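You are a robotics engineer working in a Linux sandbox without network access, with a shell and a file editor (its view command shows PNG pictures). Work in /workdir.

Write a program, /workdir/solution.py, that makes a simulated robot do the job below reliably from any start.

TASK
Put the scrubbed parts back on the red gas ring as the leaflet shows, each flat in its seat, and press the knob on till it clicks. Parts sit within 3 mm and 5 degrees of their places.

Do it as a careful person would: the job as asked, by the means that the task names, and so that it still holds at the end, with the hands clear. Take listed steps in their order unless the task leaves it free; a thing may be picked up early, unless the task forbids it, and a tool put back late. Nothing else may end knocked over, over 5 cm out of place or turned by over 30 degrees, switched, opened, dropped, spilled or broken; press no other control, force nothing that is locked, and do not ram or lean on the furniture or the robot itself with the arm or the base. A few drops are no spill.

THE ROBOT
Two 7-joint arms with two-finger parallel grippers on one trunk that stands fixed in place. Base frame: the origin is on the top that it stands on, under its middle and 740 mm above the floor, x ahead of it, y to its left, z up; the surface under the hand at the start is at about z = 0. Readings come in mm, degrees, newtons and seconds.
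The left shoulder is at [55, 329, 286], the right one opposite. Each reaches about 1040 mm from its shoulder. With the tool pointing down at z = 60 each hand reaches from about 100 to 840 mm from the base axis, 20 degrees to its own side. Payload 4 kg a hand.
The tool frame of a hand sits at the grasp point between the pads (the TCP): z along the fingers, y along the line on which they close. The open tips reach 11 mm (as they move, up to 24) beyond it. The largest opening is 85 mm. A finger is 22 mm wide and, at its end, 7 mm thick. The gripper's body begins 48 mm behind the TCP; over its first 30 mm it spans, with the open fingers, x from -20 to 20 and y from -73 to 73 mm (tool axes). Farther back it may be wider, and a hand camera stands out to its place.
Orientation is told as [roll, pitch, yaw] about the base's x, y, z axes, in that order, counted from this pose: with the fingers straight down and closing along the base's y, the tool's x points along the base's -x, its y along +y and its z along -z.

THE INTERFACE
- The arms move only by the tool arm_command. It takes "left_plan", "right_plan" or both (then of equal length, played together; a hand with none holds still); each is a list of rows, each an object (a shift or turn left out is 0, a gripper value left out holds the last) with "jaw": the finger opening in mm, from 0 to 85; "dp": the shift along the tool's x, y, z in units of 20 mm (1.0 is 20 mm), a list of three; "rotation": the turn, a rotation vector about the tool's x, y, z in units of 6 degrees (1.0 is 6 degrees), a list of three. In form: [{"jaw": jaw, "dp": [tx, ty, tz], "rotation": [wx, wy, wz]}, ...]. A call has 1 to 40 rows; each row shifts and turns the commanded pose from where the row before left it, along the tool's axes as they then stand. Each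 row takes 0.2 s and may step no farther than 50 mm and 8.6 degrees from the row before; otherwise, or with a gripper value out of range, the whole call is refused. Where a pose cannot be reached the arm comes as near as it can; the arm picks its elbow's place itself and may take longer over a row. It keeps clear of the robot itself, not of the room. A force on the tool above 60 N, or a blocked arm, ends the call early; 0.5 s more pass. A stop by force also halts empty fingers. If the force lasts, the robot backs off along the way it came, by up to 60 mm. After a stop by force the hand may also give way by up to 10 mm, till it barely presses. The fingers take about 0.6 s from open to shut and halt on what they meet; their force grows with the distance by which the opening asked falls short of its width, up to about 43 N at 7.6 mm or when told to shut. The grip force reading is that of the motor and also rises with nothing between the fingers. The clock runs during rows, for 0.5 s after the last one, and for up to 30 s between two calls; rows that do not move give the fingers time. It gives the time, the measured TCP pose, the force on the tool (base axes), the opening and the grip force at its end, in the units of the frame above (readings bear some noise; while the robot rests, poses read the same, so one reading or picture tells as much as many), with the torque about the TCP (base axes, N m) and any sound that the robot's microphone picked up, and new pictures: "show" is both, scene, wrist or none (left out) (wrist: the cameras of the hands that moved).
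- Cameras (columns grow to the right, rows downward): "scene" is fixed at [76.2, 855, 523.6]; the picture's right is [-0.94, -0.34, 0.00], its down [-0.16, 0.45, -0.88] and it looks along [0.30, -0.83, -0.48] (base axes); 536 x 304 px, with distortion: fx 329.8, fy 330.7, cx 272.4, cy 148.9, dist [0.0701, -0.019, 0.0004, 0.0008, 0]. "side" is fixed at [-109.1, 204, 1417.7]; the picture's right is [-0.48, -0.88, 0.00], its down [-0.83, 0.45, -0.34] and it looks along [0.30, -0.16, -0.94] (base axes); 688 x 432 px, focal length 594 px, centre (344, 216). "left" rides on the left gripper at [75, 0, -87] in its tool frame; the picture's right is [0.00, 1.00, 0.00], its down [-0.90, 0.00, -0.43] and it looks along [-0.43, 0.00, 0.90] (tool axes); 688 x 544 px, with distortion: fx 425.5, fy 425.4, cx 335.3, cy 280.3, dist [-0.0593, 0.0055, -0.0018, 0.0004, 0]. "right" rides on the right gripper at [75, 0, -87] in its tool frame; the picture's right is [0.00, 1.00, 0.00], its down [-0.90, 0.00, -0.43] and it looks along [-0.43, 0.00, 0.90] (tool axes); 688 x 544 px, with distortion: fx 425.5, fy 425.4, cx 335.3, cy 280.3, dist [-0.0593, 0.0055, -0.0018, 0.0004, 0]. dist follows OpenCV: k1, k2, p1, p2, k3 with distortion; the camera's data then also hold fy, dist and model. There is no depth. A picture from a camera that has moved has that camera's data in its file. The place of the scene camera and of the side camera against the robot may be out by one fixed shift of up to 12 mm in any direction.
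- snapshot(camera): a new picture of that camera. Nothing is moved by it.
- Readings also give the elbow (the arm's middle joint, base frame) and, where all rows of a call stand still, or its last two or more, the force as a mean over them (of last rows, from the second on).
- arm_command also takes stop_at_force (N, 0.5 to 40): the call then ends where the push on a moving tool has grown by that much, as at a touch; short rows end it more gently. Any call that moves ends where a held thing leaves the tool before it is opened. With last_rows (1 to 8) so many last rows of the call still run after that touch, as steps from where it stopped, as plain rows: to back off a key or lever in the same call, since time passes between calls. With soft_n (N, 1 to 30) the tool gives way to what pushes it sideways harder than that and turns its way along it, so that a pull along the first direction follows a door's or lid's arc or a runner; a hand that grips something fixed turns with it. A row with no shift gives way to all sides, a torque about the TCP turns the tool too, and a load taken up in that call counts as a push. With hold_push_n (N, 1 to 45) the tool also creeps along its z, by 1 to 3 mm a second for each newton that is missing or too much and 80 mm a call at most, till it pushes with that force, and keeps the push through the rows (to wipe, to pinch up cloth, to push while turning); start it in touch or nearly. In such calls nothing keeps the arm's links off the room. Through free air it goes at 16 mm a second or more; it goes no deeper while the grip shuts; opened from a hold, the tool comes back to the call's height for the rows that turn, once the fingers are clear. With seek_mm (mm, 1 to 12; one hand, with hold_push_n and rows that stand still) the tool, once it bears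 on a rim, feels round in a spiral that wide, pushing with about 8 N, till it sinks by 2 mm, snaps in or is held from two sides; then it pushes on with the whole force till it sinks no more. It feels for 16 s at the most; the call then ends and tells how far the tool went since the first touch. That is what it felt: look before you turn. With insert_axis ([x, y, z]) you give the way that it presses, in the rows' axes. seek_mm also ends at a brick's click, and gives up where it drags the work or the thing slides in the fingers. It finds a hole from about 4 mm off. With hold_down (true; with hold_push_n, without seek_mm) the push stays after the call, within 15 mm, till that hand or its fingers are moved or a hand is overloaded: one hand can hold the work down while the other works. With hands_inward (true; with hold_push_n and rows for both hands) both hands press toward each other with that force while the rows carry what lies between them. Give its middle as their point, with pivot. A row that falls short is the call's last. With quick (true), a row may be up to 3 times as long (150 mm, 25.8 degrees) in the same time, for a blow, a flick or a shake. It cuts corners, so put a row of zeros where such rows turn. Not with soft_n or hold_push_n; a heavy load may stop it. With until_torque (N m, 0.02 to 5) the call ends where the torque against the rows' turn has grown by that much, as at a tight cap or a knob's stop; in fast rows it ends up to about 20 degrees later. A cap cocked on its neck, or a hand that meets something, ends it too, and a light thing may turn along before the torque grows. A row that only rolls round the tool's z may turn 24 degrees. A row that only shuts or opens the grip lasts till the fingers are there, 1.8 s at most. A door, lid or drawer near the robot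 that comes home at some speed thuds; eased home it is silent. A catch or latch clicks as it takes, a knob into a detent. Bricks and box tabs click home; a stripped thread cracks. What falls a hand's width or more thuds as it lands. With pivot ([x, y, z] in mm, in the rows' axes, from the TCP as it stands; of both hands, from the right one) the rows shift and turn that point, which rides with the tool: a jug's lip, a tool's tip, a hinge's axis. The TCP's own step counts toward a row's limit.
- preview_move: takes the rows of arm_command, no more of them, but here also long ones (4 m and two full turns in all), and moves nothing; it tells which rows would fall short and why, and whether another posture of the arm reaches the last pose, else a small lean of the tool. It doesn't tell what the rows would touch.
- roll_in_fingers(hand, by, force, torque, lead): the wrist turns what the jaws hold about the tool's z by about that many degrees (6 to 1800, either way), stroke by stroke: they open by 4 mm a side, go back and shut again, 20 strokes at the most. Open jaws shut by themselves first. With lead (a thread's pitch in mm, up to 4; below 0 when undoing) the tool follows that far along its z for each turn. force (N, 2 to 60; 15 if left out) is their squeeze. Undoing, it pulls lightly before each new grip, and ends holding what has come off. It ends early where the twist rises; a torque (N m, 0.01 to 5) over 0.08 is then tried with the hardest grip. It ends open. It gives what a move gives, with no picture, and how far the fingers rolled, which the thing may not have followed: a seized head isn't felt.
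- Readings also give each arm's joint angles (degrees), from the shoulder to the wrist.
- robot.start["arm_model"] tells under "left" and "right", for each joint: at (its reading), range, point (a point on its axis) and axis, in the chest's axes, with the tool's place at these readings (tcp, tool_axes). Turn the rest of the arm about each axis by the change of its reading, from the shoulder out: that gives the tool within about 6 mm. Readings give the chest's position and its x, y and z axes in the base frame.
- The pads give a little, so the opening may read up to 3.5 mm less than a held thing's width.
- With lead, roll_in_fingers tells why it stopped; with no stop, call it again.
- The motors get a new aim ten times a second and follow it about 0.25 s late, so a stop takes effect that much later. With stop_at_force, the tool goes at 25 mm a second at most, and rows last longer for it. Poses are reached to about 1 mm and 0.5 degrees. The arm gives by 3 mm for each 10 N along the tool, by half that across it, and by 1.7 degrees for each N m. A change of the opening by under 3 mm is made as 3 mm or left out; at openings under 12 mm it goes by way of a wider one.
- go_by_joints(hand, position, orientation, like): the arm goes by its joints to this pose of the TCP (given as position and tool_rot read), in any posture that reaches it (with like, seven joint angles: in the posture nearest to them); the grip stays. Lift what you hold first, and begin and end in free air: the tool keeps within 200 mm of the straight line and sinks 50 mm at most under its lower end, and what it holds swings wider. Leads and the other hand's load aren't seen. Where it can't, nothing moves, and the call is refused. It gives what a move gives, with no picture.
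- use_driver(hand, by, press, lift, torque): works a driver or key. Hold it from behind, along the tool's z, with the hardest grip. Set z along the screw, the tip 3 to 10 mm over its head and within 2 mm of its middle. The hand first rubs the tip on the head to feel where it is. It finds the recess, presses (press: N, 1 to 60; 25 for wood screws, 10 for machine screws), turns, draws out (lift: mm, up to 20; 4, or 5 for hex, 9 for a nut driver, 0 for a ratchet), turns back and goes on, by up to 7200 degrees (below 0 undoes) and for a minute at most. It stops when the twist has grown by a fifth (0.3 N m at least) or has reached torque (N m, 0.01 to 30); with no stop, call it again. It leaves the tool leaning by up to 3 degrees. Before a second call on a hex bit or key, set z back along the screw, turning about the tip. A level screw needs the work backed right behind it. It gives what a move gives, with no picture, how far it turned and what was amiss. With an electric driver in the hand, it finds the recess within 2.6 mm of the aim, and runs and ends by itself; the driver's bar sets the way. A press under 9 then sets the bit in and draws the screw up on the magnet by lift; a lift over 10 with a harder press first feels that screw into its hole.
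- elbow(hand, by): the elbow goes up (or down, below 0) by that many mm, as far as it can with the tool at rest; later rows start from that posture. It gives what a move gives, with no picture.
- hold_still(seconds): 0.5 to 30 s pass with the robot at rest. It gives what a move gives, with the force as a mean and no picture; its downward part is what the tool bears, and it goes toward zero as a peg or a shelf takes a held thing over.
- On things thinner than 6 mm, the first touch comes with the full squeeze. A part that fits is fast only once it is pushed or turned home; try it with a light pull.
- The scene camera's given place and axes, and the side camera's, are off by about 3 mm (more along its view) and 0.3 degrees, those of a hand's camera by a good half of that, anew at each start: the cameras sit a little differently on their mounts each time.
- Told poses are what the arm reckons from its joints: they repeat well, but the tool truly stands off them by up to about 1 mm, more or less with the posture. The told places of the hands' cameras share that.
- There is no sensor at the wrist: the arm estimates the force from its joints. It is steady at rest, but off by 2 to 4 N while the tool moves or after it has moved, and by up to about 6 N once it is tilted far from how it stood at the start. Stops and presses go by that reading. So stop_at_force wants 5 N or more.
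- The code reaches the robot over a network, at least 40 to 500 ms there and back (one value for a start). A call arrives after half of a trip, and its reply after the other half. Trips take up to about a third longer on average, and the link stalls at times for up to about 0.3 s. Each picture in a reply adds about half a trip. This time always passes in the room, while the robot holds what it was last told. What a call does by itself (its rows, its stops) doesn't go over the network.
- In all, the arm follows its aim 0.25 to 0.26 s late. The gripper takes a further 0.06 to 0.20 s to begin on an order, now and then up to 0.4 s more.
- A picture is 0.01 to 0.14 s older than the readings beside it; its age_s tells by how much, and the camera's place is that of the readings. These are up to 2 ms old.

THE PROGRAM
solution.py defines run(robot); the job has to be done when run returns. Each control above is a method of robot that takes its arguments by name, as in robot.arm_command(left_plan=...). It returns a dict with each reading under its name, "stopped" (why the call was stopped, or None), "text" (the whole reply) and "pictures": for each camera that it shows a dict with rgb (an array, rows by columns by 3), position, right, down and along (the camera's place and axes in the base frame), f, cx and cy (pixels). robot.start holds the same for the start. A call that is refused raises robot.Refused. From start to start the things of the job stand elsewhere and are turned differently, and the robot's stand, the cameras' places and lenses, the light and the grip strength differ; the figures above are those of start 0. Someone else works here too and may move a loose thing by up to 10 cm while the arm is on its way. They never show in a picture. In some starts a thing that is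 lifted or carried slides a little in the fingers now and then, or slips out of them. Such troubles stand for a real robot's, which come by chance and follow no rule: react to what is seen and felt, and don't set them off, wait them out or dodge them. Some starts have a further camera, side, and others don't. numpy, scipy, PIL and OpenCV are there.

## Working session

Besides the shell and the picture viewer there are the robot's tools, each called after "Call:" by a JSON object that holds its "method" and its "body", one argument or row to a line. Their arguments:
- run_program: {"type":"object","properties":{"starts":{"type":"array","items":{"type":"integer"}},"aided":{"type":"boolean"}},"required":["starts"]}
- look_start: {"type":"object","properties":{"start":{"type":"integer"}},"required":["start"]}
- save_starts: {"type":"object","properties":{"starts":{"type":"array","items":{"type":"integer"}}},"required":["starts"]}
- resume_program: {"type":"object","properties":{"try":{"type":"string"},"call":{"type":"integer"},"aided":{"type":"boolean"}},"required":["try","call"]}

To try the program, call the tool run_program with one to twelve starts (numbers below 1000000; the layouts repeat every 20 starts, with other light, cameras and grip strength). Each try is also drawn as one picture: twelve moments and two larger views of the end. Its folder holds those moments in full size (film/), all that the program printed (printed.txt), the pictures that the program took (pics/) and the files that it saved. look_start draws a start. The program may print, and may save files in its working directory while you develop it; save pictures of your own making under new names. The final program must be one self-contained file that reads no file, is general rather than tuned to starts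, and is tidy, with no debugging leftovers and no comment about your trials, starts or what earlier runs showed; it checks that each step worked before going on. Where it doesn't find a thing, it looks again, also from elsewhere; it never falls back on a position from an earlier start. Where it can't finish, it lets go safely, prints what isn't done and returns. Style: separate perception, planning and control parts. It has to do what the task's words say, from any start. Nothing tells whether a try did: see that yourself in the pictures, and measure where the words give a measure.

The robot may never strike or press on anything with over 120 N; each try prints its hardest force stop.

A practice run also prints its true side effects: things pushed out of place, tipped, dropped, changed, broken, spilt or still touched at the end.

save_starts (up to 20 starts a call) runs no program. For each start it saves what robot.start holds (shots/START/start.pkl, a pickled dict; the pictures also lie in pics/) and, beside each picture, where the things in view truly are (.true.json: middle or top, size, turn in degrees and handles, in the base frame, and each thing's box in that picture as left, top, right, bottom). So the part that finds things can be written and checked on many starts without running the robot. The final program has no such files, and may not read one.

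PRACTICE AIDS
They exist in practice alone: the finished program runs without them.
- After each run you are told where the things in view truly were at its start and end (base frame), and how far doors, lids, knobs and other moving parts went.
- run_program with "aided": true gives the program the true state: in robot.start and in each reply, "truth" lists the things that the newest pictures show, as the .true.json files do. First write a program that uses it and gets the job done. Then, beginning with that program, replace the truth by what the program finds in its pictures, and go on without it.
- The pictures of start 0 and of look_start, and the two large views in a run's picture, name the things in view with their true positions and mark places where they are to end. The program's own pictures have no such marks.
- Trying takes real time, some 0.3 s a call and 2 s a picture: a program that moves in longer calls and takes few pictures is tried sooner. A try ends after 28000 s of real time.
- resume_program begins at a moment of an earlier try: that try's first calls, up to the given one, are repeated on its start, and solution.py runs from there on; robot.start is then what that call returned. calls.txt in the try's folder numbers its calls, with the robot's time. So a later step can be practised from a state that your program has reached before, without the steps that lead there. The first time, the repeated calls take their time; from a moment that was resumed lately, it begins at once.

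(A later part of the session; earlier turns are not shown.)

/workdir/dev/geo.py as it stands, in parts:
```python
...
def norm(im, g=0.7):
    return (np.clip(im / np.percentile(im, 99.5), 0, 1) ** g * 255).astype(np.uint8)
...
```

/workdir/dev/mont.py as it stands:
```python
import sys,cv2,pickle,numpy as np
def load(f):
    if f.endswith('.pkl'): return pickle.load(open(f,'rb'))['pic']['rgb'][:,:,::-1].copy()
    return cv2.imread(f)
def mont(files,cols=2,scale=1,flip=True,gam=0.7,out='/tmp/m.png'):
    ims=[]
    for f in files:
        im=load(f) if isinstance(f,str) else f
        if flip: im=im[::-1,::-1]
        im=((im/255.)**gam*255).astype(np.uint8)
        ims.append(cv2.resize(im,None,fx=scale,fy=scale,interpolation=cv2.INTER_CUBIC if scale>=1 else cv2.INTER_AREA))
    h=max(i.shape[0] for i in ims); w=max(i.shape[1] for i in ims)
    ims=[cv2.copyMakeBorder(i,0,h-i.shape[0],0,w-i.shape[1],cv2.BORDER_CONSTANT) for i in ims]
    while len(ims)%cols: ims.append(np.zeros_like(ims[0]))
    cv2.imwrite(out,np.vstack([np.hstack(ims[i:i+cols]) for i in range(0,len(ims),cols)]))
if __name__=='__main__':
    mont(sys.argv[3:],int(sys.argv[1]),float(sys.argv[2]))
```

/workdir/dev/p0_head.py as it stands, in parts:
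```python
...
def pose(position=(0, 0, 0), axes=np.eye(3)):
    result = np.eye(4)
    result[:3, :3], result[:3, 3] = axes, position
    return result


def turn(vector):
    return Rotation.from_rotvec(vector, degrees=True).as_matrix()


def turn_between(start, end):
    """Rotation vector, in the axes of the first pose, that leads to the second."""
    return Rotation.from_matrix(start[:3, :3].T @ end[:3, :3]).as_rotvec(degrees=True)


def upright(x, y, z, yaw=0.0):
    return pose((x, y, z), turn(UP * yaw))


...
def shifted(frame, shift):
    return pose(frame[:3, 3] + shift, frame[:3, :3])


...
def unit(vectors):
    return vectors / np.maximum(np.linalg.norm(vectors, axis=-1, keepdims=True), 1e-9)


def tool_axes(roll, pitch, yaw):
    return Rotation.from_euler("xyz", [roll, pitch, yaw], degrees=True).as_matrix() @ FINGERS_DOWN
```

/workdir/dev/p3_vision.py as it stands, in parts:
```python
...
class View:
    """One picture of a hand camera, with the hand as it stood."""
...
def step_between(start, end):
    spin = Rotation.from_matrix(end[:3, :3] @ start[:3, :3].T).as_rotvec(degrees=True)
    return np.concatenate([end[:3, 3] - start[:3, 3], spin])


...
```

```bash
cd /workdir; df -h . | tail -1; cat > dev/p6_hand.py <<'EOF'

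# ----------------------------------------------------------------------------------------------
# Control: one arm with its gripper and camera
# ----------------------------------------------------------------------------------------------

class Hand:
    def __init__(self, robot, name):
        self.robot, self.name = robot, name
        self.side = 1 if name == "left" else -1
        self.shoulder = np.array(robot.start["chest position"]) + robot.start["arm_model"][name]["point"][1]
        self.mount = np.eye(4)
        self.reply = robot.start
        self.aim = self.tool

    def reading(self, what):
        return self.reply[f"{self.name}_{what}"]

    @property
    def tool(self):
        return pose(self.reading("position"), tool_axes(*self.reading("tool_rot")))

    @property
    def opening(self):
        return self.reading("opening")

    def command(self, rows, **options):
        """Play rows; False if they were stopped."""
        for first in range(0, len(rows), 40):
            self.reply = self.robot.arm_command(**{f"{self.name}_plan": rows[first:first + 40]}, **options)
            if self.reply["stopped"]:
                self.aim = self.tool
                return False
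        return True

    def rows_to(self, goal, stride, swing=8.0):
        spin = turn_between(self.aim, goal)
        shift = goal[:3, 3] - self.aim[:3, 3]
        count = max(1, int(np.ceil(max(np.linalg.norm(shift) / stride, np.linalg.norm(spin) / swing))))
        rows = [{"dp": (shift / count @ self.aim[:3, :3] @ turn(spin * i / count) / 20).tolist(),
                 "rotation": (spin / count / 6).tolist()} for i in range(count)]
        self.aim = goal
        return rows

    def move(self, *goals, stride=40.0, jaw=None, rest=0, **options):
        """Straight from goal to goal, at stride mm a row."""
        rows = [row for goal in goals for row in self.rows_to(goal, stride)]
        if jaw is not None:
            rows[0]["jaw"] = float(jaw)
        return self.command(rows + [{"dp": [0, 0, 0]}] * rest, **options)

    def set_jaw(self, opening):
        return self.command([{"jaw": float(opening)}] * 2)

    def look(self):
        self.reply = self.robot.snapshot(camera=self.name)
        return View(self.reply["pictures"][self.name], self.tool, self.opening, self.mount)

EOF
cat > dev/debug.py <<'EOF'

import pickle as _pickle
_count = [0]
_TAG = ['']
_look = Hand.look
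def _saving_look(self):
    view = _look(self)
    pic = dict(self.reply['pictures'][self.name]); pic['rgb'] = cv2.imencode('.png', pic['rgb'])[1]
    _count[0] += 1
    view.number = _count[0]
    _pickle.dump(dict(pic=pic, tool=self.tool, opening=self.opening, mount=self.mount, hand=self.name, time=self.reply['time'], truth=self.reply.get('truth'), tag=_TAG[0]), open(f'v{_count[0]:03d}.pkl', 'wb'))
    print(f'  [view {_count[0]} {self.name} t={self.reply["time"]}]')
    return view
Hand.look = _saving_look
_command = Hand.command
def _loud(self, rows, **options):
    want = self.aim
    ok = _command(self, rows, **options)
    print(f'  [{self.name[0]} t={self.reply["time"]} n={len(rows)}', 'at', self.reading('position'), self.reading('tool_rot'), 'err', np.round(step_between(want, self.tool), 1).tolist(), 'F', self.reading('ft_force'), 'jaw', self.opening,
          'J', np.round(self.reading('joint angles')).astype(int).tolist(), options or '', (self.reply['stopped'] or '')[:150], [l for l in self.reply['text'].split('\n') if 'sound' in l or 'click' in l or 'thud' in l] or '', ']')
    return ok
Hand.command = _loud
EOF
cat >> dev/lib.py <<'EOF'
def loadview(f, mount=None):
    d = pickle.load(open(f, 'rb')); pic = dict(d['pic']); pic['rgb'] = cv2.imdecode(pic['rgb'], 1)
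    v = View(pic, d['tool'], d['opening'], d['mount'] if mount is None else mount); v.d = d; v.raw = pic['rgb']; return v
def truths(v):
    t = v.d['truth']; t = t['things'] if isinstance(t, dict) else t
    T = {x['name']: upright(*x['centre'][:2], x['foot_top_z'][0], x['yaw'] + 90) for x in t if 'size' in x and 'yaw' in x}
    if 'gas ring' in T: T['gas ring'] = T['gas ring'] @ upright(14, 0, 0)
    return T
EOF
cat > dev/e4.py <<'EOF'
def viewpoint(target, distance, pitch, yaw):
    axes = tool_axes(0, pitch, yaw); camera = pose(axes=axes) @ CAMERA_IN_TOOL
    return pose(np.array(target) - distance * unit(camera[:3, :3] @ (0, -0.15, 1)) - camera[:3, 3], axes)
def run(robot):
    L, R = Hand(robot, 'left'), Hand(robot, 'right')
    tr = robot.start['truth']; tr = tr['things'] if isinstance(tr, dict) else tr
    G = np.array([t['centre'] for t in tr if t['name'] == 'gas ring'][0]) + [0, 0, 22]
    for H in (L, R):
        home = pose((340, H.side * 380, 230), H.tool[:3, :3]); H.move(home, jaw=85)
        H.reply = robot.go_by_joints(hand=H.name, position=home[:3, 3].tolist(), orientation=[0, 0, 70 * H.side], like=[-15, 12, -10, 115, 0, 55, 110])
        H.aim = H.tool; print(H.reply['time'], H.reading('joint angles'), H.reply['stopped'])
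    for H in (R, L):
        s = H.side
        for d, p, y in ((300, 10, 0), (290, 10, 100), (210, -10, 55), (200, 15, 30), (230, -10, -15)):
            H.move(viewpoint(G, d, p, y * s), rest=1); H.look()
        if s < 0:
            for dz in (0, 0, -20, -5, -5):
                H.move(shifted(H.aim, (0, 0, dz)), stride=10); H.command([{'dp': [0, 0, 0]}]); H.move(shifted(H.aim, (.7, 0, 0))); H.move(shifted(H.aim, (0, 0, 0)), rest=4)
        for dx, y in ((50, 75), (-60, 105)):
            H.move(viewpoint([G[0] + dx, G[1] + s * 320, 4], 350, 10, y * s), rest=1); H.look()
        H.move(pose((330, G[1] + s * 400, 220), tool_axes(0, 0, 70 * s)))
EOF
cat dev/p[0-9]_*.py dev/debug.py dev/e4.py > solution.py
```

```text
/dev/vda        252G  1.7G   80G   2% /
```

Call:
{"method": "run_program", "body": {
  "starts": [0,9,12,18],
  "aided": true
}}

```text
start 0: the program crashed; ended at 27 s after 6 calls; force stops 0; side effects: none; picture: runs/005_start0/film.png
truly, at the start (base frame, mm): gas ring middle [366.0, 14.0, 40.0], turned -85.0 degrees; drip dish middle [434.0, 295.0, 11.0], turned -85.0 degrees; burner base middle [258.0, 254.0, 22.0], turned -85.0 degrees; large crown middle [270.0, -284.0, 13.0], turned -76.0 degrees; cover ring middle [300.0, -405.0, 9.0], turned -76.0 degrees; small crown middle [470.0, 422.0, 17.0], turned -85.0 degrees; burner cap middle [405.0, 416.0, 9.0], turned -85.0 degrees; pan support middle [458.0, -305.0, 42.0], turned -76.0 degrees; pot trivet middle [263.0, 373.0, 12.0], turned -85.0 degrees; control knob middle [348.0, 411.0, 14.0], turned -85.0 degrees; gas ring leaflet middle [649.0, -14.0, 133.0], turned -90.0 degrees; burner tray middle [353.0, 323.0, 9.0], turned -85.0 degrees; trivet tray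 middle [388.0, -322.0, 7.0], turned -76.0 degrees
truly, at the end (base frame, mm): gas ring middle [366.0, 14.0, 40.0], turned -85.0 degrees; drip dish middle [434.0, 295.0, 11.0], turned -85.0 degrees; burner base middle [258.0, 254.0, 22.0], turned -85.0 degrees; large crown middle [270.0, -284.0, 13.0], turned -76.0 degrees; cover ring middle [300.0, -405.0, 9.0], turned -76.0 degrees; small crown middle [470.0, 422.0, 17.0], turned -85.0 degrees; burner cap middle [405.0, 416.0, 9.0], turned -85.0 degrees; pan support middle [458.0, -305.0, 42.0], turned -76.0 degrees; pot trivet middle [263.0, 373.0, 12.0], turned -85.0 degrees; control knob middle [348.0, 411.0, 14.0], turned -85.0 degrees; burner tray middle [353.0, 323.0, 9.0], turned -85.0 degrees; gas ring leaflet middle [649.0, -14.0, 133.0], turned -90.0 degrees; trivet tray middle [388.0, -322.0, 7.0], turned -76.0 degrees
  [l t=1.8 n=5 at [339.4, 379.8, 229.7] [0.0, 0.0, 0.0] err [-0.6, -0.2, -0.3, -0.1, 0.1, -0.0] F [0.0, 1.7, 0.2] jaw 85.2 J [-121, -19, -90, 118, -22, 64, -139]    ]
15.6 [-26.3, 3.0, -16.5, 119.1, 1.0, 58.0, 119.2] None
  [r t=20.2 n=10 at [339.9, -379.5, 229.8] [0.2, 0.0, 0.1] err [-0.1, 0.5, -0.2, 0.2, 0.0, 0.1] F [0.6, -1.1, -0.3] jaw 85.2 J [-76, 12, -74, 118, 13, 59, 175]    ]
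23.9 [-23.7, 2.9, -13.6, 119.2, 0.6, 57.9, 119.7] None
  [r t=26.8 n=11 at [389.3, 13.8, 260.2] [-0.3, 10.0, 0.1] err [0.3, -0.2, -1.0, -0.3, -0.0, 0.2] F [-0.9, 0.0, 0.1] jaw 85.2 J [23, 35, -35, 74, 11, 83, 125]    ]
Traceback (most recent call last):
  File "solution.py", line 571, in run
    H.move(viewpoint(G, d, p, y * s), rest=1); H.look()
                                               ~~~~~~^^
  File "solution.py", line 541, in _saving_look
    view = _look(self)
  File "solution.py", line 533, in look
    return View(self.reply["pictures"][self.name], self.tool, self.opening, self.mount)
                                                   ^^^^^^^^^
  File "solution.py", line 497, in tool
    return pose(self.reading("position"), tool_axes(*self.reading("tool_rot")))
                ~~~~~~~~~~~~^^^^^^^^^^^^
  File "solution.py", line 493, in reading
    return self.reply[f"{self.name}_{what}"]
           ~~~~~~~~~~^^^^^^^^^^^^^^^^^^^^^^^
KeyError: 'right_position'

start 9: the program crashed; ended at 32 s after 6 calls; force stops 0; side effects: none; picture: runs/005_start9/film.png
truly, at the start (base frame, mm): gas ring middle [354.0, 1.0, 40.0], turned -90.0 degrees; drip dish middle [439.0, 284.0, 11.0], turned -92.0 degrees; burner base middle [261.0, 265.0, 22.0], turned -92.0 degrees; large crown middle [247.0, -284.0, 13.0], turned -78.0 degrees; cover ring middle [274.0, -406.0, 9.0], turned -78.0 degrees; small crown middle [490.0, 405.0, 17.0], turned -92.0 degrees; burner cap middle [425.0, 408.0, 9.0], turned -92.0 degrees; pan support middle [434.0, -310.0, 42.0], turned -78.0 degrees; pot trivet middle [279.0, 382.0, 12.0], turned -92.0 degrees; control knob middle [368.0, 409.0, 14.0], turned -92.0 degrees; gas ring leaflet middle [649.0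, -14.0, 133.0], turned -90.0 degrees
truly, at the end (base frame, mm): gas ring middle [354.0, 1.0, 40.0], turned -90.0 degrees; drip dish middle [439.0, 284.0, 11.0], turned -92.0 degrees; burner base middle [261.0, 265.0, 22.0], turned -92.0 degrees; large crown middle [247.0, -284.0, 13.0], turned -78.0 degrees; cover ring middle [274.0, -406.0, 9.0], turned -78.0 degrees; small crown middle [490.0, 405.0, 17.0], turned -92.0 degrees; burner cap middle [425.0, 408.0, 9.0], turned -92.0 degrees; pan support middle [434.0, -310.0, 42.0], turned -78.0 degrees; pot trivet middle [279.0, 382.0, 12.0], turned -92.0 degrees; control knob middle [368.0, 409.0, 14.0], turned -92.0 degrees; burner tray middle [362.0, 321.0, 9.0], turned -92.0 degrees; gas ring leaflet middle [649.0, -14.0, 133.0], turned -90.0 degrees; trivet tray middle [364.0, -325.0, 7.0], turned -78.0 degrees
  [l t=3.3 n=10 at [341.0, 381.2, 230.4] [0.0, 0.0, 0.1] err [1.0, 1.2, 0.4, 0.0, 0.0, 0.1] F [-0.7, -1.1, 1.2] jaw 85.0 J [-38, 4, -29, 119, 2, 58, -172]    ]
19.5 [-19.7, 2.7, -9.7, 119.5, 0.6, 57.8, 119.7] None
  [r t=25.4 n=10 at [339.9, -380.7, 229.2] [0.2, 0.0, 0.1] err [-0.1, -0.7, -0.8, 0.2, 0.0, -0.0] F [0.4, -0.3, 1.1] jaw 85.0 J [-75, 12, -73, 118, 13, 59, 176]    ]
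29.0 [-25.9, 3.0, -16.1, 119.2, 0.9, 57.8, 119.5] None
  [r t=31.8 n=11 at [377.6, 1.5, 261.3] [-0.1, 9.7, -0.2] err [0.6, 0.5, 0.1, -0.1, -0.3, -0.2] F [-1.0, 0.2, 1.0] jaw 85.0 J [18, 34, -40, 78, 13, 81, 122]    ]
Traceback (most recent call last):
  File "solution.py", line 571, in run
    H.move(viewpoint(G, d, p, y * s), rest=1); H.look()
                                               ~~~~~~^^
  File "solution.py", line 541, in _saving_look
    view = _look(self)
  File "solution.py", line 533, in look
    return View(self.reply["pictures"][self.name], self.tool, self.opening, self.mount)
                                                   ^^^^^^^^^
  File "solution.py", line 497, in tool
    return pose(self.reading("position"), tool_axes(*self.reading("tool_rot")))
                ~~~~~~~~~~~~^^^^^^^^^^^^
  File "solution.py", line 493, in reading
    return self.reply[f"{self.name}_{what}"]
           ~~~~~~~~~~^^^^^^^^^^^^^^^^^^^^^^^
KeyError: 'right_position'

start 12: the program crashed; ended at 32 s after 6 calls; force stops 0; side effects: none; picture: runs/005_start12/film.png
truly, at the start (base frame, mm): gas ring middle [325.0, 68.0, 40.0], turned -93.0 degrees; drip dish middle [377.0, 337.0, 11.0], turned -91.0 degrees; burner base middle [199.0, 314.0, 22.0], turned -91.0 degrees; large crown middle [203.0, -215.0, 13.0], turned -81.0 degrees; cover ring middle [222.0, -339.0, 9.0], turned -81.0 degrees; small crown middle [426.0, 460.0, 17.0], turned -91.0 degrees; burner cap middle [361.0, 460.0, 9.0], turned -91.0 degrees; pan support middle [388.0, -253.0, 42.0], turned -81.0 degrees; pot trivet middle [215.0, 432.0, 12.0], turned -91.0 degrees; control knob middle [304.0, 461.0, 14.0], turned -91.0 degrees; gas ring leaflet middle [599.0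, 36.0, 133.0], turned -90.0 degrees; burner tray middle [300.0, 373.0, 9.0], turned -91.0 degrees; trivet tray middle [317.0, -264.0, 7.0], turned -81.0 degrees
truly, at the end (base frame, mm): gas ring middle [325.0, 68.0, 40.0], turned -93.0 degrees; drip dish middle [377.0, 337.0, 11.0], turned -91.0 degrees; burner base middle [199.0, 314.0, 22.0], turned -91.0 degrees; large crown middle [203.0, -215.0, 13.0], turned -81.0 degrees; cover ring middle [222.0, -339.0, 9.0], turned -81.0 degrees; small crown middle [426.0, 460.0, 17.0], turned -91.0 degrees; burner cap middle [361.0, 460.0, 9.0], turned -91.0 degrees; pan support middle [388.0, -253.0, 42.0], turned -81.0 degrees; pot trivet middle [215.0, 432.0, 12.0], turned -91.0 degrees; control knob middle [304.0, 461.0, 14.0], turned -91.0 degrees; burner tray middle [300.0, 373.0, 9.0], turned -91.0 degrees; gas ring leaflet middle [599.0, 36.0, 133.0], turned -90.0 degrees; trivet tray middle [317.0, -264.0, 7.0], turned -81.0 degrees
  [l t=2.2 n=7 at [339.6, 380.2, 229.3] [0.1, -0.1, -0.1] err [-0.4, 0.2, -0.7, 0.1, -0.1, -0.1] F [-0.6, 2.5, 1.3] jaw 85.2 J [9, 2, 20, 120, -1, 58, -168]    ]
17.5 [-14.9, 2.6, -4.7, 119.6, 0.3, 57.8, 119.9] None
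  [r t=23.0 n=11 at [339.2, -380.2, 230.0] [0.0, -0.1, 0.0] err [-0.8, -0.2, 0.0, -0.1, 0.1, -0.0] F [-0.4, -0.3, -0.4] jaw 85.2 J [-74, 42, -104, 118, 42, 78, 135]    ]
28.0 [-21.8, 2.8, -11.8, 119.3, 0.6, 57.9, 119.5] None
  [r t=31.4 n=13 at [346.4, 68.4, 260.6] [-0.3, 10.2, -0.1] err [-1.6, 0.4, -0.6, -0.3, 0.2, -0.0] F [1.7, -0.1, -0.3] jaw 85.2 J [30, 36, -37, 72, 12, 83, 116]    ]
Traceback (most recent call last):
  File "solution.py", line 571, in run
    H.move(viewpoint(G, d, p, y * s), rest=1); H.look()
                                               ~~~~~~^^
  File "solution.py", line 541, in _saving_look
    view = _look(self)
  File "solution.py", line 533, in look
    return View(self.reply["pictures"][self.name], self.tool, self.opening, self.mount)
                                                   ^^^^^^^^^
  File "solution.py", line 497, in tool
    return pose(self.reading("position"), tool_axes(*self.reading("tool_rot")))
                ~~~~~~~~~~~~^^^^^^^^^^^^
  File "solution.py", line 493, in reading
    return self.reply[f"{self.name}_{what}"]
           ~~~~~~~~~~^^^^^^^^^^^^^^^^^^^^^^^
KeyError: 'right_position'

start 18: the program crashed; ended at 34 s after 6 calls; force stops 0; side effects: none; picture: runs/005_start18/film.png
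truly, at the start (base frame, mm): gas ring middle [307.0, 110.0, 40.0], turned -89.0 degrees; drip dish middle [386.0, 394.0, 11.0], turned -87.0 degrees; burner base middle [209.0, 359.0, 22.0], turned -87.0 degrees; large crown middle [218.0, -176.0, 13.0], turned -80.0 degrees; cover ring middle [241.0, -299.0, 9.0], turned -80.0 degrees; small crown middle [425.0, 520.0, 17.0], turned -87.0 degrees; burner cap middle [360.0, 516.0, 9.0], turned -87.0 degrees; pan support middle [404.0, -208.0, 42.0], turned -80.0 degrees; pot trivet middle [217.0, 478.0, 12.0], turned -87.0 degrees; control knob middle [303.0, 513.0, 14.0], turned -87.0 degrees; gas ring leaflet middle [599.0, 86.0, 133.0], turned -90.0 degrees; burner tray middle [306.0, 425.0, 9.0], turned -87.0 degrees; trivet tray middle [333.0, -221.0, 7.0], turned -80.0 degrees
truly, at the end (base frame, mm): gas ring middle [307.0, 110.0, 40.0], turned -89.0 degrees; drip dish middle [386.0, 394.0, 11.0], turned -87.0 degrees; burner base middle [209.0, 359.0, 22.0], turned -87.0 degrees; large crown middle [218.0, -176.0, 13.0], turned -80.0 degrees; cover ring middle [241.0, -299.0, 9.0], turned -80.0 degrees; small crown middle [425.0, 520.0, 17.0], turned -87.0 degrees; burner cap middle [360.0, 516.0, 9.0], turned -87.0 degrees; pan support middle [404.0, -208.0, 42.0], turned -80.0 degrees; pot trivet middle [217.0, 478.0, 12.0], turned -87.0 degrees; control knob middle [303.0, 513.0, 14.0], turned -87.0 degrees; burner tray middle [306.0, 425.0, 9.0], turned -87.0 degrees; gas ring leaflet middle [599.0, 86.0, 133.0], turned -90.0 degrees; trivet tray middle [333.0, -221.0, 7.0], turned -80.0 degrees
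  [l t=2.4 n=5 at [341.0, 380.8, 230.1] [0.0, 0.0, 0.0] err [1.0, 0.8, 0.1, 0.0, 0.0, 0.0] F [0.6, -1.2, -0.5] jaw 85.2 J [25, 2, 38, 120, -1, 58, -167]    ]
18.3 [-12.9, 2.6, -2.7, 119.5, 0.3, 57.9, 120.2] None
  [r t=24.3 n=11 at [341.2, -379.4, 230.5] [0.0, 0.0, 0.1] err [1.2, 0.6, 0.5, 0.0, -0.1, -0.0] F [-0.4, 1.4, -0.3] jaw 85.2 J [-74, 41, -102, 118, 41, 77, 137]    ]
29.9 [-24.8, 3.0, -15.0, 119.0, 0.8, 58.1, 119.7] None
  [r t=33.5 n=14 at [331.9, 110.5, 259.5] [-0.2, 10.1, -0.4] err [1.9, 0.5, -1.7, -0.2, 0.1, -0.4] F [1.6, 0.5, 0.7] jaw 85.2 J [35, 40, -38, 66, 14, 85, 111]    ]
Traceback (most recent call last):
  File "solution.py", line 571, in run
    H.move(viewpoint(G, d, p, y * s), rest=1); H.look()
                                               ~~~~~~^^
  File "solution.py", line 541, in _saving_look
    view = _look(self)
  File "solution.py", line 533, in look
    return View(self.reply["pictures"][self.name], self.tool, self.opening, self.mount)
                                                   ^^^^^^^^^
  File "solution.py", line 497, in tool
    return pose(self.reading("position"), tool_axes(*self.reading("tool_rot")))
                ~~~~~~~~~~~~^^^^^^^^^^^^
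  File "solution.py", line 493, in reading
    return self.reply[f"{self.name}_{what}"]
           ~~~~~~~~~~^^^^^^^^^^^^^^^^^^^^^^^
KeyError: 'right_position'
```

```bash
cd /workdir; python3 - <<'EOF'
s=open('dev/p6_hand.py').read()
a=s.index('    def look(self)')
s=s[:a]+'''    def look(self, *goals, **options):
        """Move, come to rest and take a picture."""
        self.move(*goals, rest=1, show="wrist", **options)
        return View(self.reply["pictures"][self.name], self.tool, self.opening, self.mount)

'''
s=s.replace('''        rows = [row for goal in goals for row in self.rows_to(goal, stride)]
        if jaw is not None:
            rows[0]["jaw"] = float(jaw)
        return self.command(rows + [{"dp": [0, 0, 0]}] * rest, **options)''','''        rows = [row for goal in goals for row in self.rows_to(goal, stride)] + [{"dp": [0, 0, 0]} for _ in range(rest)]
        if jaw is not None:
            rows[0]["jaw"] = float(jaw)
        return self.command(rows, **options)''')
open('dev/p6_hand.py','w').write(s)
s=open('dev/debug.py').read()
s=s.replace('def _saving_look(self):\n    view = _look(self)','def _saving_look(self, *a, **k):\n    view = _look(self, *a, **k)').replace("    print(f'  [","    log(f'  [")
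s=s.replace("_count = [0]","_count = [0]\ndef log(*a):\n    with open('log.txt', 'a') as f: print(*a, file=f)")
open('dev/debug.py','w').write(s)
s=open('dev/e4.py').read()
s=s.replace('H.move(viewpoint(G, d, p, y * s), rest=1); H.look()','H.look(viewpoint(G, d, p, y * s))').replace('H.move(viewpoint([G[0] + dx, G[1] + s * 320, 4], 350, 10, y * s), rest=1); H.look()','H.look(viewpoint([G[0] + dx, G[1] + s * 320, 4], 350, 10, y * s))').replace('print(','log(')
open('dev/e4.py','w').write(s)
EOF
cat dev/p[0-9]_*.py dev/debug.py dev/e4.py > solution.py
```

```text
(no output)
```

Call:
{"method": "run_program", "body": {
  "starts": [0,9,12],
  "aided": true
}}

```text
start 0: the program ran to its end; ended at 84 s after 40 calls; force stops 0; side effects: none; picture: runs/006_start0/film.png
truly, at the start (base frame, mm): gas ring middle [366.0, 14.0, 40.0], turned -85.0 degrees; drip dish middle [434.0, 295.0, 11.0], turned -85.0 degrees; burner base middle [258.0, 254.0, 22.0], turned -85.0 degrees; large crown middle [270.0, -284.0, 13.0], turned -76.0 degrees; cover ring middle [300.0, -405.0, 9.0], turned -76.0 degrees; small crown middle [470.0, 422.0, 17.0], turned -85.0 degrees; burner cap middle [405.0, 416.0, 9.0], turned -85.0 degrees; pan support middle [458.0, -305.0, 42.0], turned -76.0 degrees; pot trivet middle [263.0, 373.0, 12.0], turned -85.0 degrees; control knob middle [348.0, 411.0, 14.0], turned -85.0 degrees; gas ring leaflet middle [649.0, -14.0, 133.0], turned -90.0 degrees; burner tray middle [353.0, 323.0, 9.0], turned -85.0 degrees; trivet tray middle [388.0, -322.0, 7.0], turned -76.0 degrees
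truly, at the end (base frame, mm): gas ring middle [366.0, 14.0, 40.0], turned -85.0 degrees; drip dish middle [434.0, 295.0, 11.0], turned -85.0 degrees; burner base middle [258.0, 254.0, 22.0], turned -85.0 degrees; large crown middle [270.0, -284.0, 13.0], turned -76.0 degrees; cover ring middle [300.0, -405.0, 9.0], turned -76.0 degrees; small crown middle [470.0, 422.0, 17.0], turned -85.0 degrees; burner cap middle [405.0, 416.0, 9.0], turned -85.0 degrees; pan support middle [458.0, -305.0, 42.0], turned -76.0 degrees; pot trivet middle [263.0, 373.0, 12.0], turned -85.0 degrees; control knob middle [348.0, 411.0, 14.0], turned -85.0 degrees; trivet tray middle [388.0, -322.0, 7.0], turned -76.0 degrees; burner tray middle [353.0, 323.0, 9.0], turned -85.0 degrees; orange cloth middle [363.0, -570.0, 26.0], its own corners [[437.0, -607.0, 3.0], [354.0, -523.0, 3.0], [266.0, -515.0, 3.0], [362.0, -694.0, 3.0]], 28% lying open; soap box middle [230.0, -740.0, 17.0], turned -86.0 degrees; steel wool box middle [140.0, -740.0, 20.0], turned -93.0 degrees

start 9: the program ran to its end; ended at 88 s after 40 calls; force stops 0; side effects: none; picture: runs/006_start9/film.png
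truly, at the start (base frame, mm): gas ring middle [354.0, 1.0, 40.0], turned -90.0 degrees; drip dish middle [439.0, 284.0, 11.0], turned -92.0 degrees; burner base middle [261.0, 265.0, 22.0], turned -92.0 degrees; large crown middle [247.0, -284.0, 13.0], turned -78.0 degrees; cover ring middle [274.0, -406.0, 9.0], turned -78.0 degrees; small crown middle [490.0, 405.0, 17.0], turned -92.0 degrees; burner cap middle [425.0, 408.0, 9.0], turned -92.0 degrees; pan support middle [434.0, -310.0, 42.0], turned -78.0 degrees; pot trivet middle [279.0, 382.0, 12.0], turned -92.0 degrees; control knob middle [368.0, 409.0, 14.0], turned -92.0 degrees; gas ring leaflet middle [649.0, -14.0, 133.0], turned -90.0 degrees
truly, at the end (base frame, mm): gas ring middle [354.0, 1.0, 40.0], turned -90.0 degrees; drip dish middle [439.0, 284.0, 11.0], turned -92.0 degrees; burner base middle [261.0, 265.0, 22.0], turned -92.0 degrees; large crown middle [247.0, -284.0, 13.0], turned -78.0 degrees; cover ring middle [274.0, -406.0, 9.0], turned -78.0 degrees; small crown middle [490.0, 405.0, 17.0], turned -92.0 degrees; burner cap middle [425.0, 408.0, 9.0], turned -92.0 degrees; pan support middle [434.0, -310.0, 42.0], turned -78.0 degrees; pot trivet middle [279.0, 382.0, 12.0], turned -92.0 degrees; control knob middle [368.0, 409.0, 14.0], turned -92.0 degrees; trivet tray middle [364.0, -325.0, 7.0], turned -78.0 degrees; burner tray middle [362.0, 321.0, 9.0], turned -92.0 degrees; orange cloth middle [363.0, -570.0, 26.0], its own corners [[437.0, -607.0, 3.0], [354.0, -523.0, 3.0], [266.0, -515.0, 3.0], [362.0, -694.0, 3.0]], 28% lying open; soap box middle [230.0, -740.0, 17.0], turned -86.0 degrees; steel wool box middle [140.0, -740.0, 20.0], turned -93.0 degrees

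start 12: the program ran to its end; ended at 94 s after 40 calls; force stops 0; side effects: none; picture: runs/006_start12/film.png
truly, at the start (base frame, mm): gas ring middle [325.0, 68.0, 40.0], turned -93.0 degrees; drip dish middle [377.0, 337.0, 11.0], turned -91.0 degrees; burner base middle [199.0, 314.0, 22.0], turned -91.0 degrees; large crown middle [203.0, -215.0, 13.0], turned -81.0 degrees; cover ring middle [222.0, -339.0, 9.0], turned -81.0 degrees; small crown middle [426.0, 460.0, 17.0], turned -91.0 degrees; burner cap middle [361.0, 460.0, 9.0], turned -91.0 degrees; pan support middle [388.0, -253.0, 42.0], turned -81.0 degrees; pot trivet middle [215.0, 432.0, 12.0], turned -91.0 degrees; control knob middle [304.0, 461.0, 14.0], turned -91.0 degrees; gas ring leaflet middle [599.0, 36.0, 133.0], turned -90.0 degrees; burner tray middle [300.0, 373.0, 9.0], turned -91.0 degrees; trivet tray middle [317.0, -264.0, 7.0], turned -81.0 degrees
truly, at the end (base frame, mm): gas ring middle [325.0, 68.0, 40.0], turned -93.0 degrees; drip dish middle [377.0, 337.0, 11.0], turned -91.0 degrees; burner base middle [199.0, 314.0, 22.0], turned -91.0 degrees; large crown middle [203.0, -215.0, 13.0], turned -81.0 degrees; cover ring middle [222.0, -339.0, 9.0], turned -81.0 degrees; small crown middle [426.0, 460.0, 17.0], turned -91.0 degrees; burner cap middle [361.0, 460.0, 9.0], turned -91.0 degrees; pan support middle [388.0, -253.0, 42.0], turned -81.0 degrees; pot trivet middle [215.0, 432.0, 12.0], turned -91.0 degrees; control knob middle [304.0, 461.0, 14.0], turned -91.0 degrees; trivet tray middle [317.0, -264.0, 7.0], turned -81.0 degrees; burner tray middle [300.0, 373.0, 9.0], turned -91.0 degrees; orange cloth middle [313.0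, -520.0, 26.0], its own corners [[387.0, -557.0, 3.0], [304.0, -473.0, 3.0], [216.0, -465.0, 3.0], [312.0, -644.0, 3.0]], 28% lying open; soap box middle [180.0, -690.0, 17.0], turned -86.0 degrees
```

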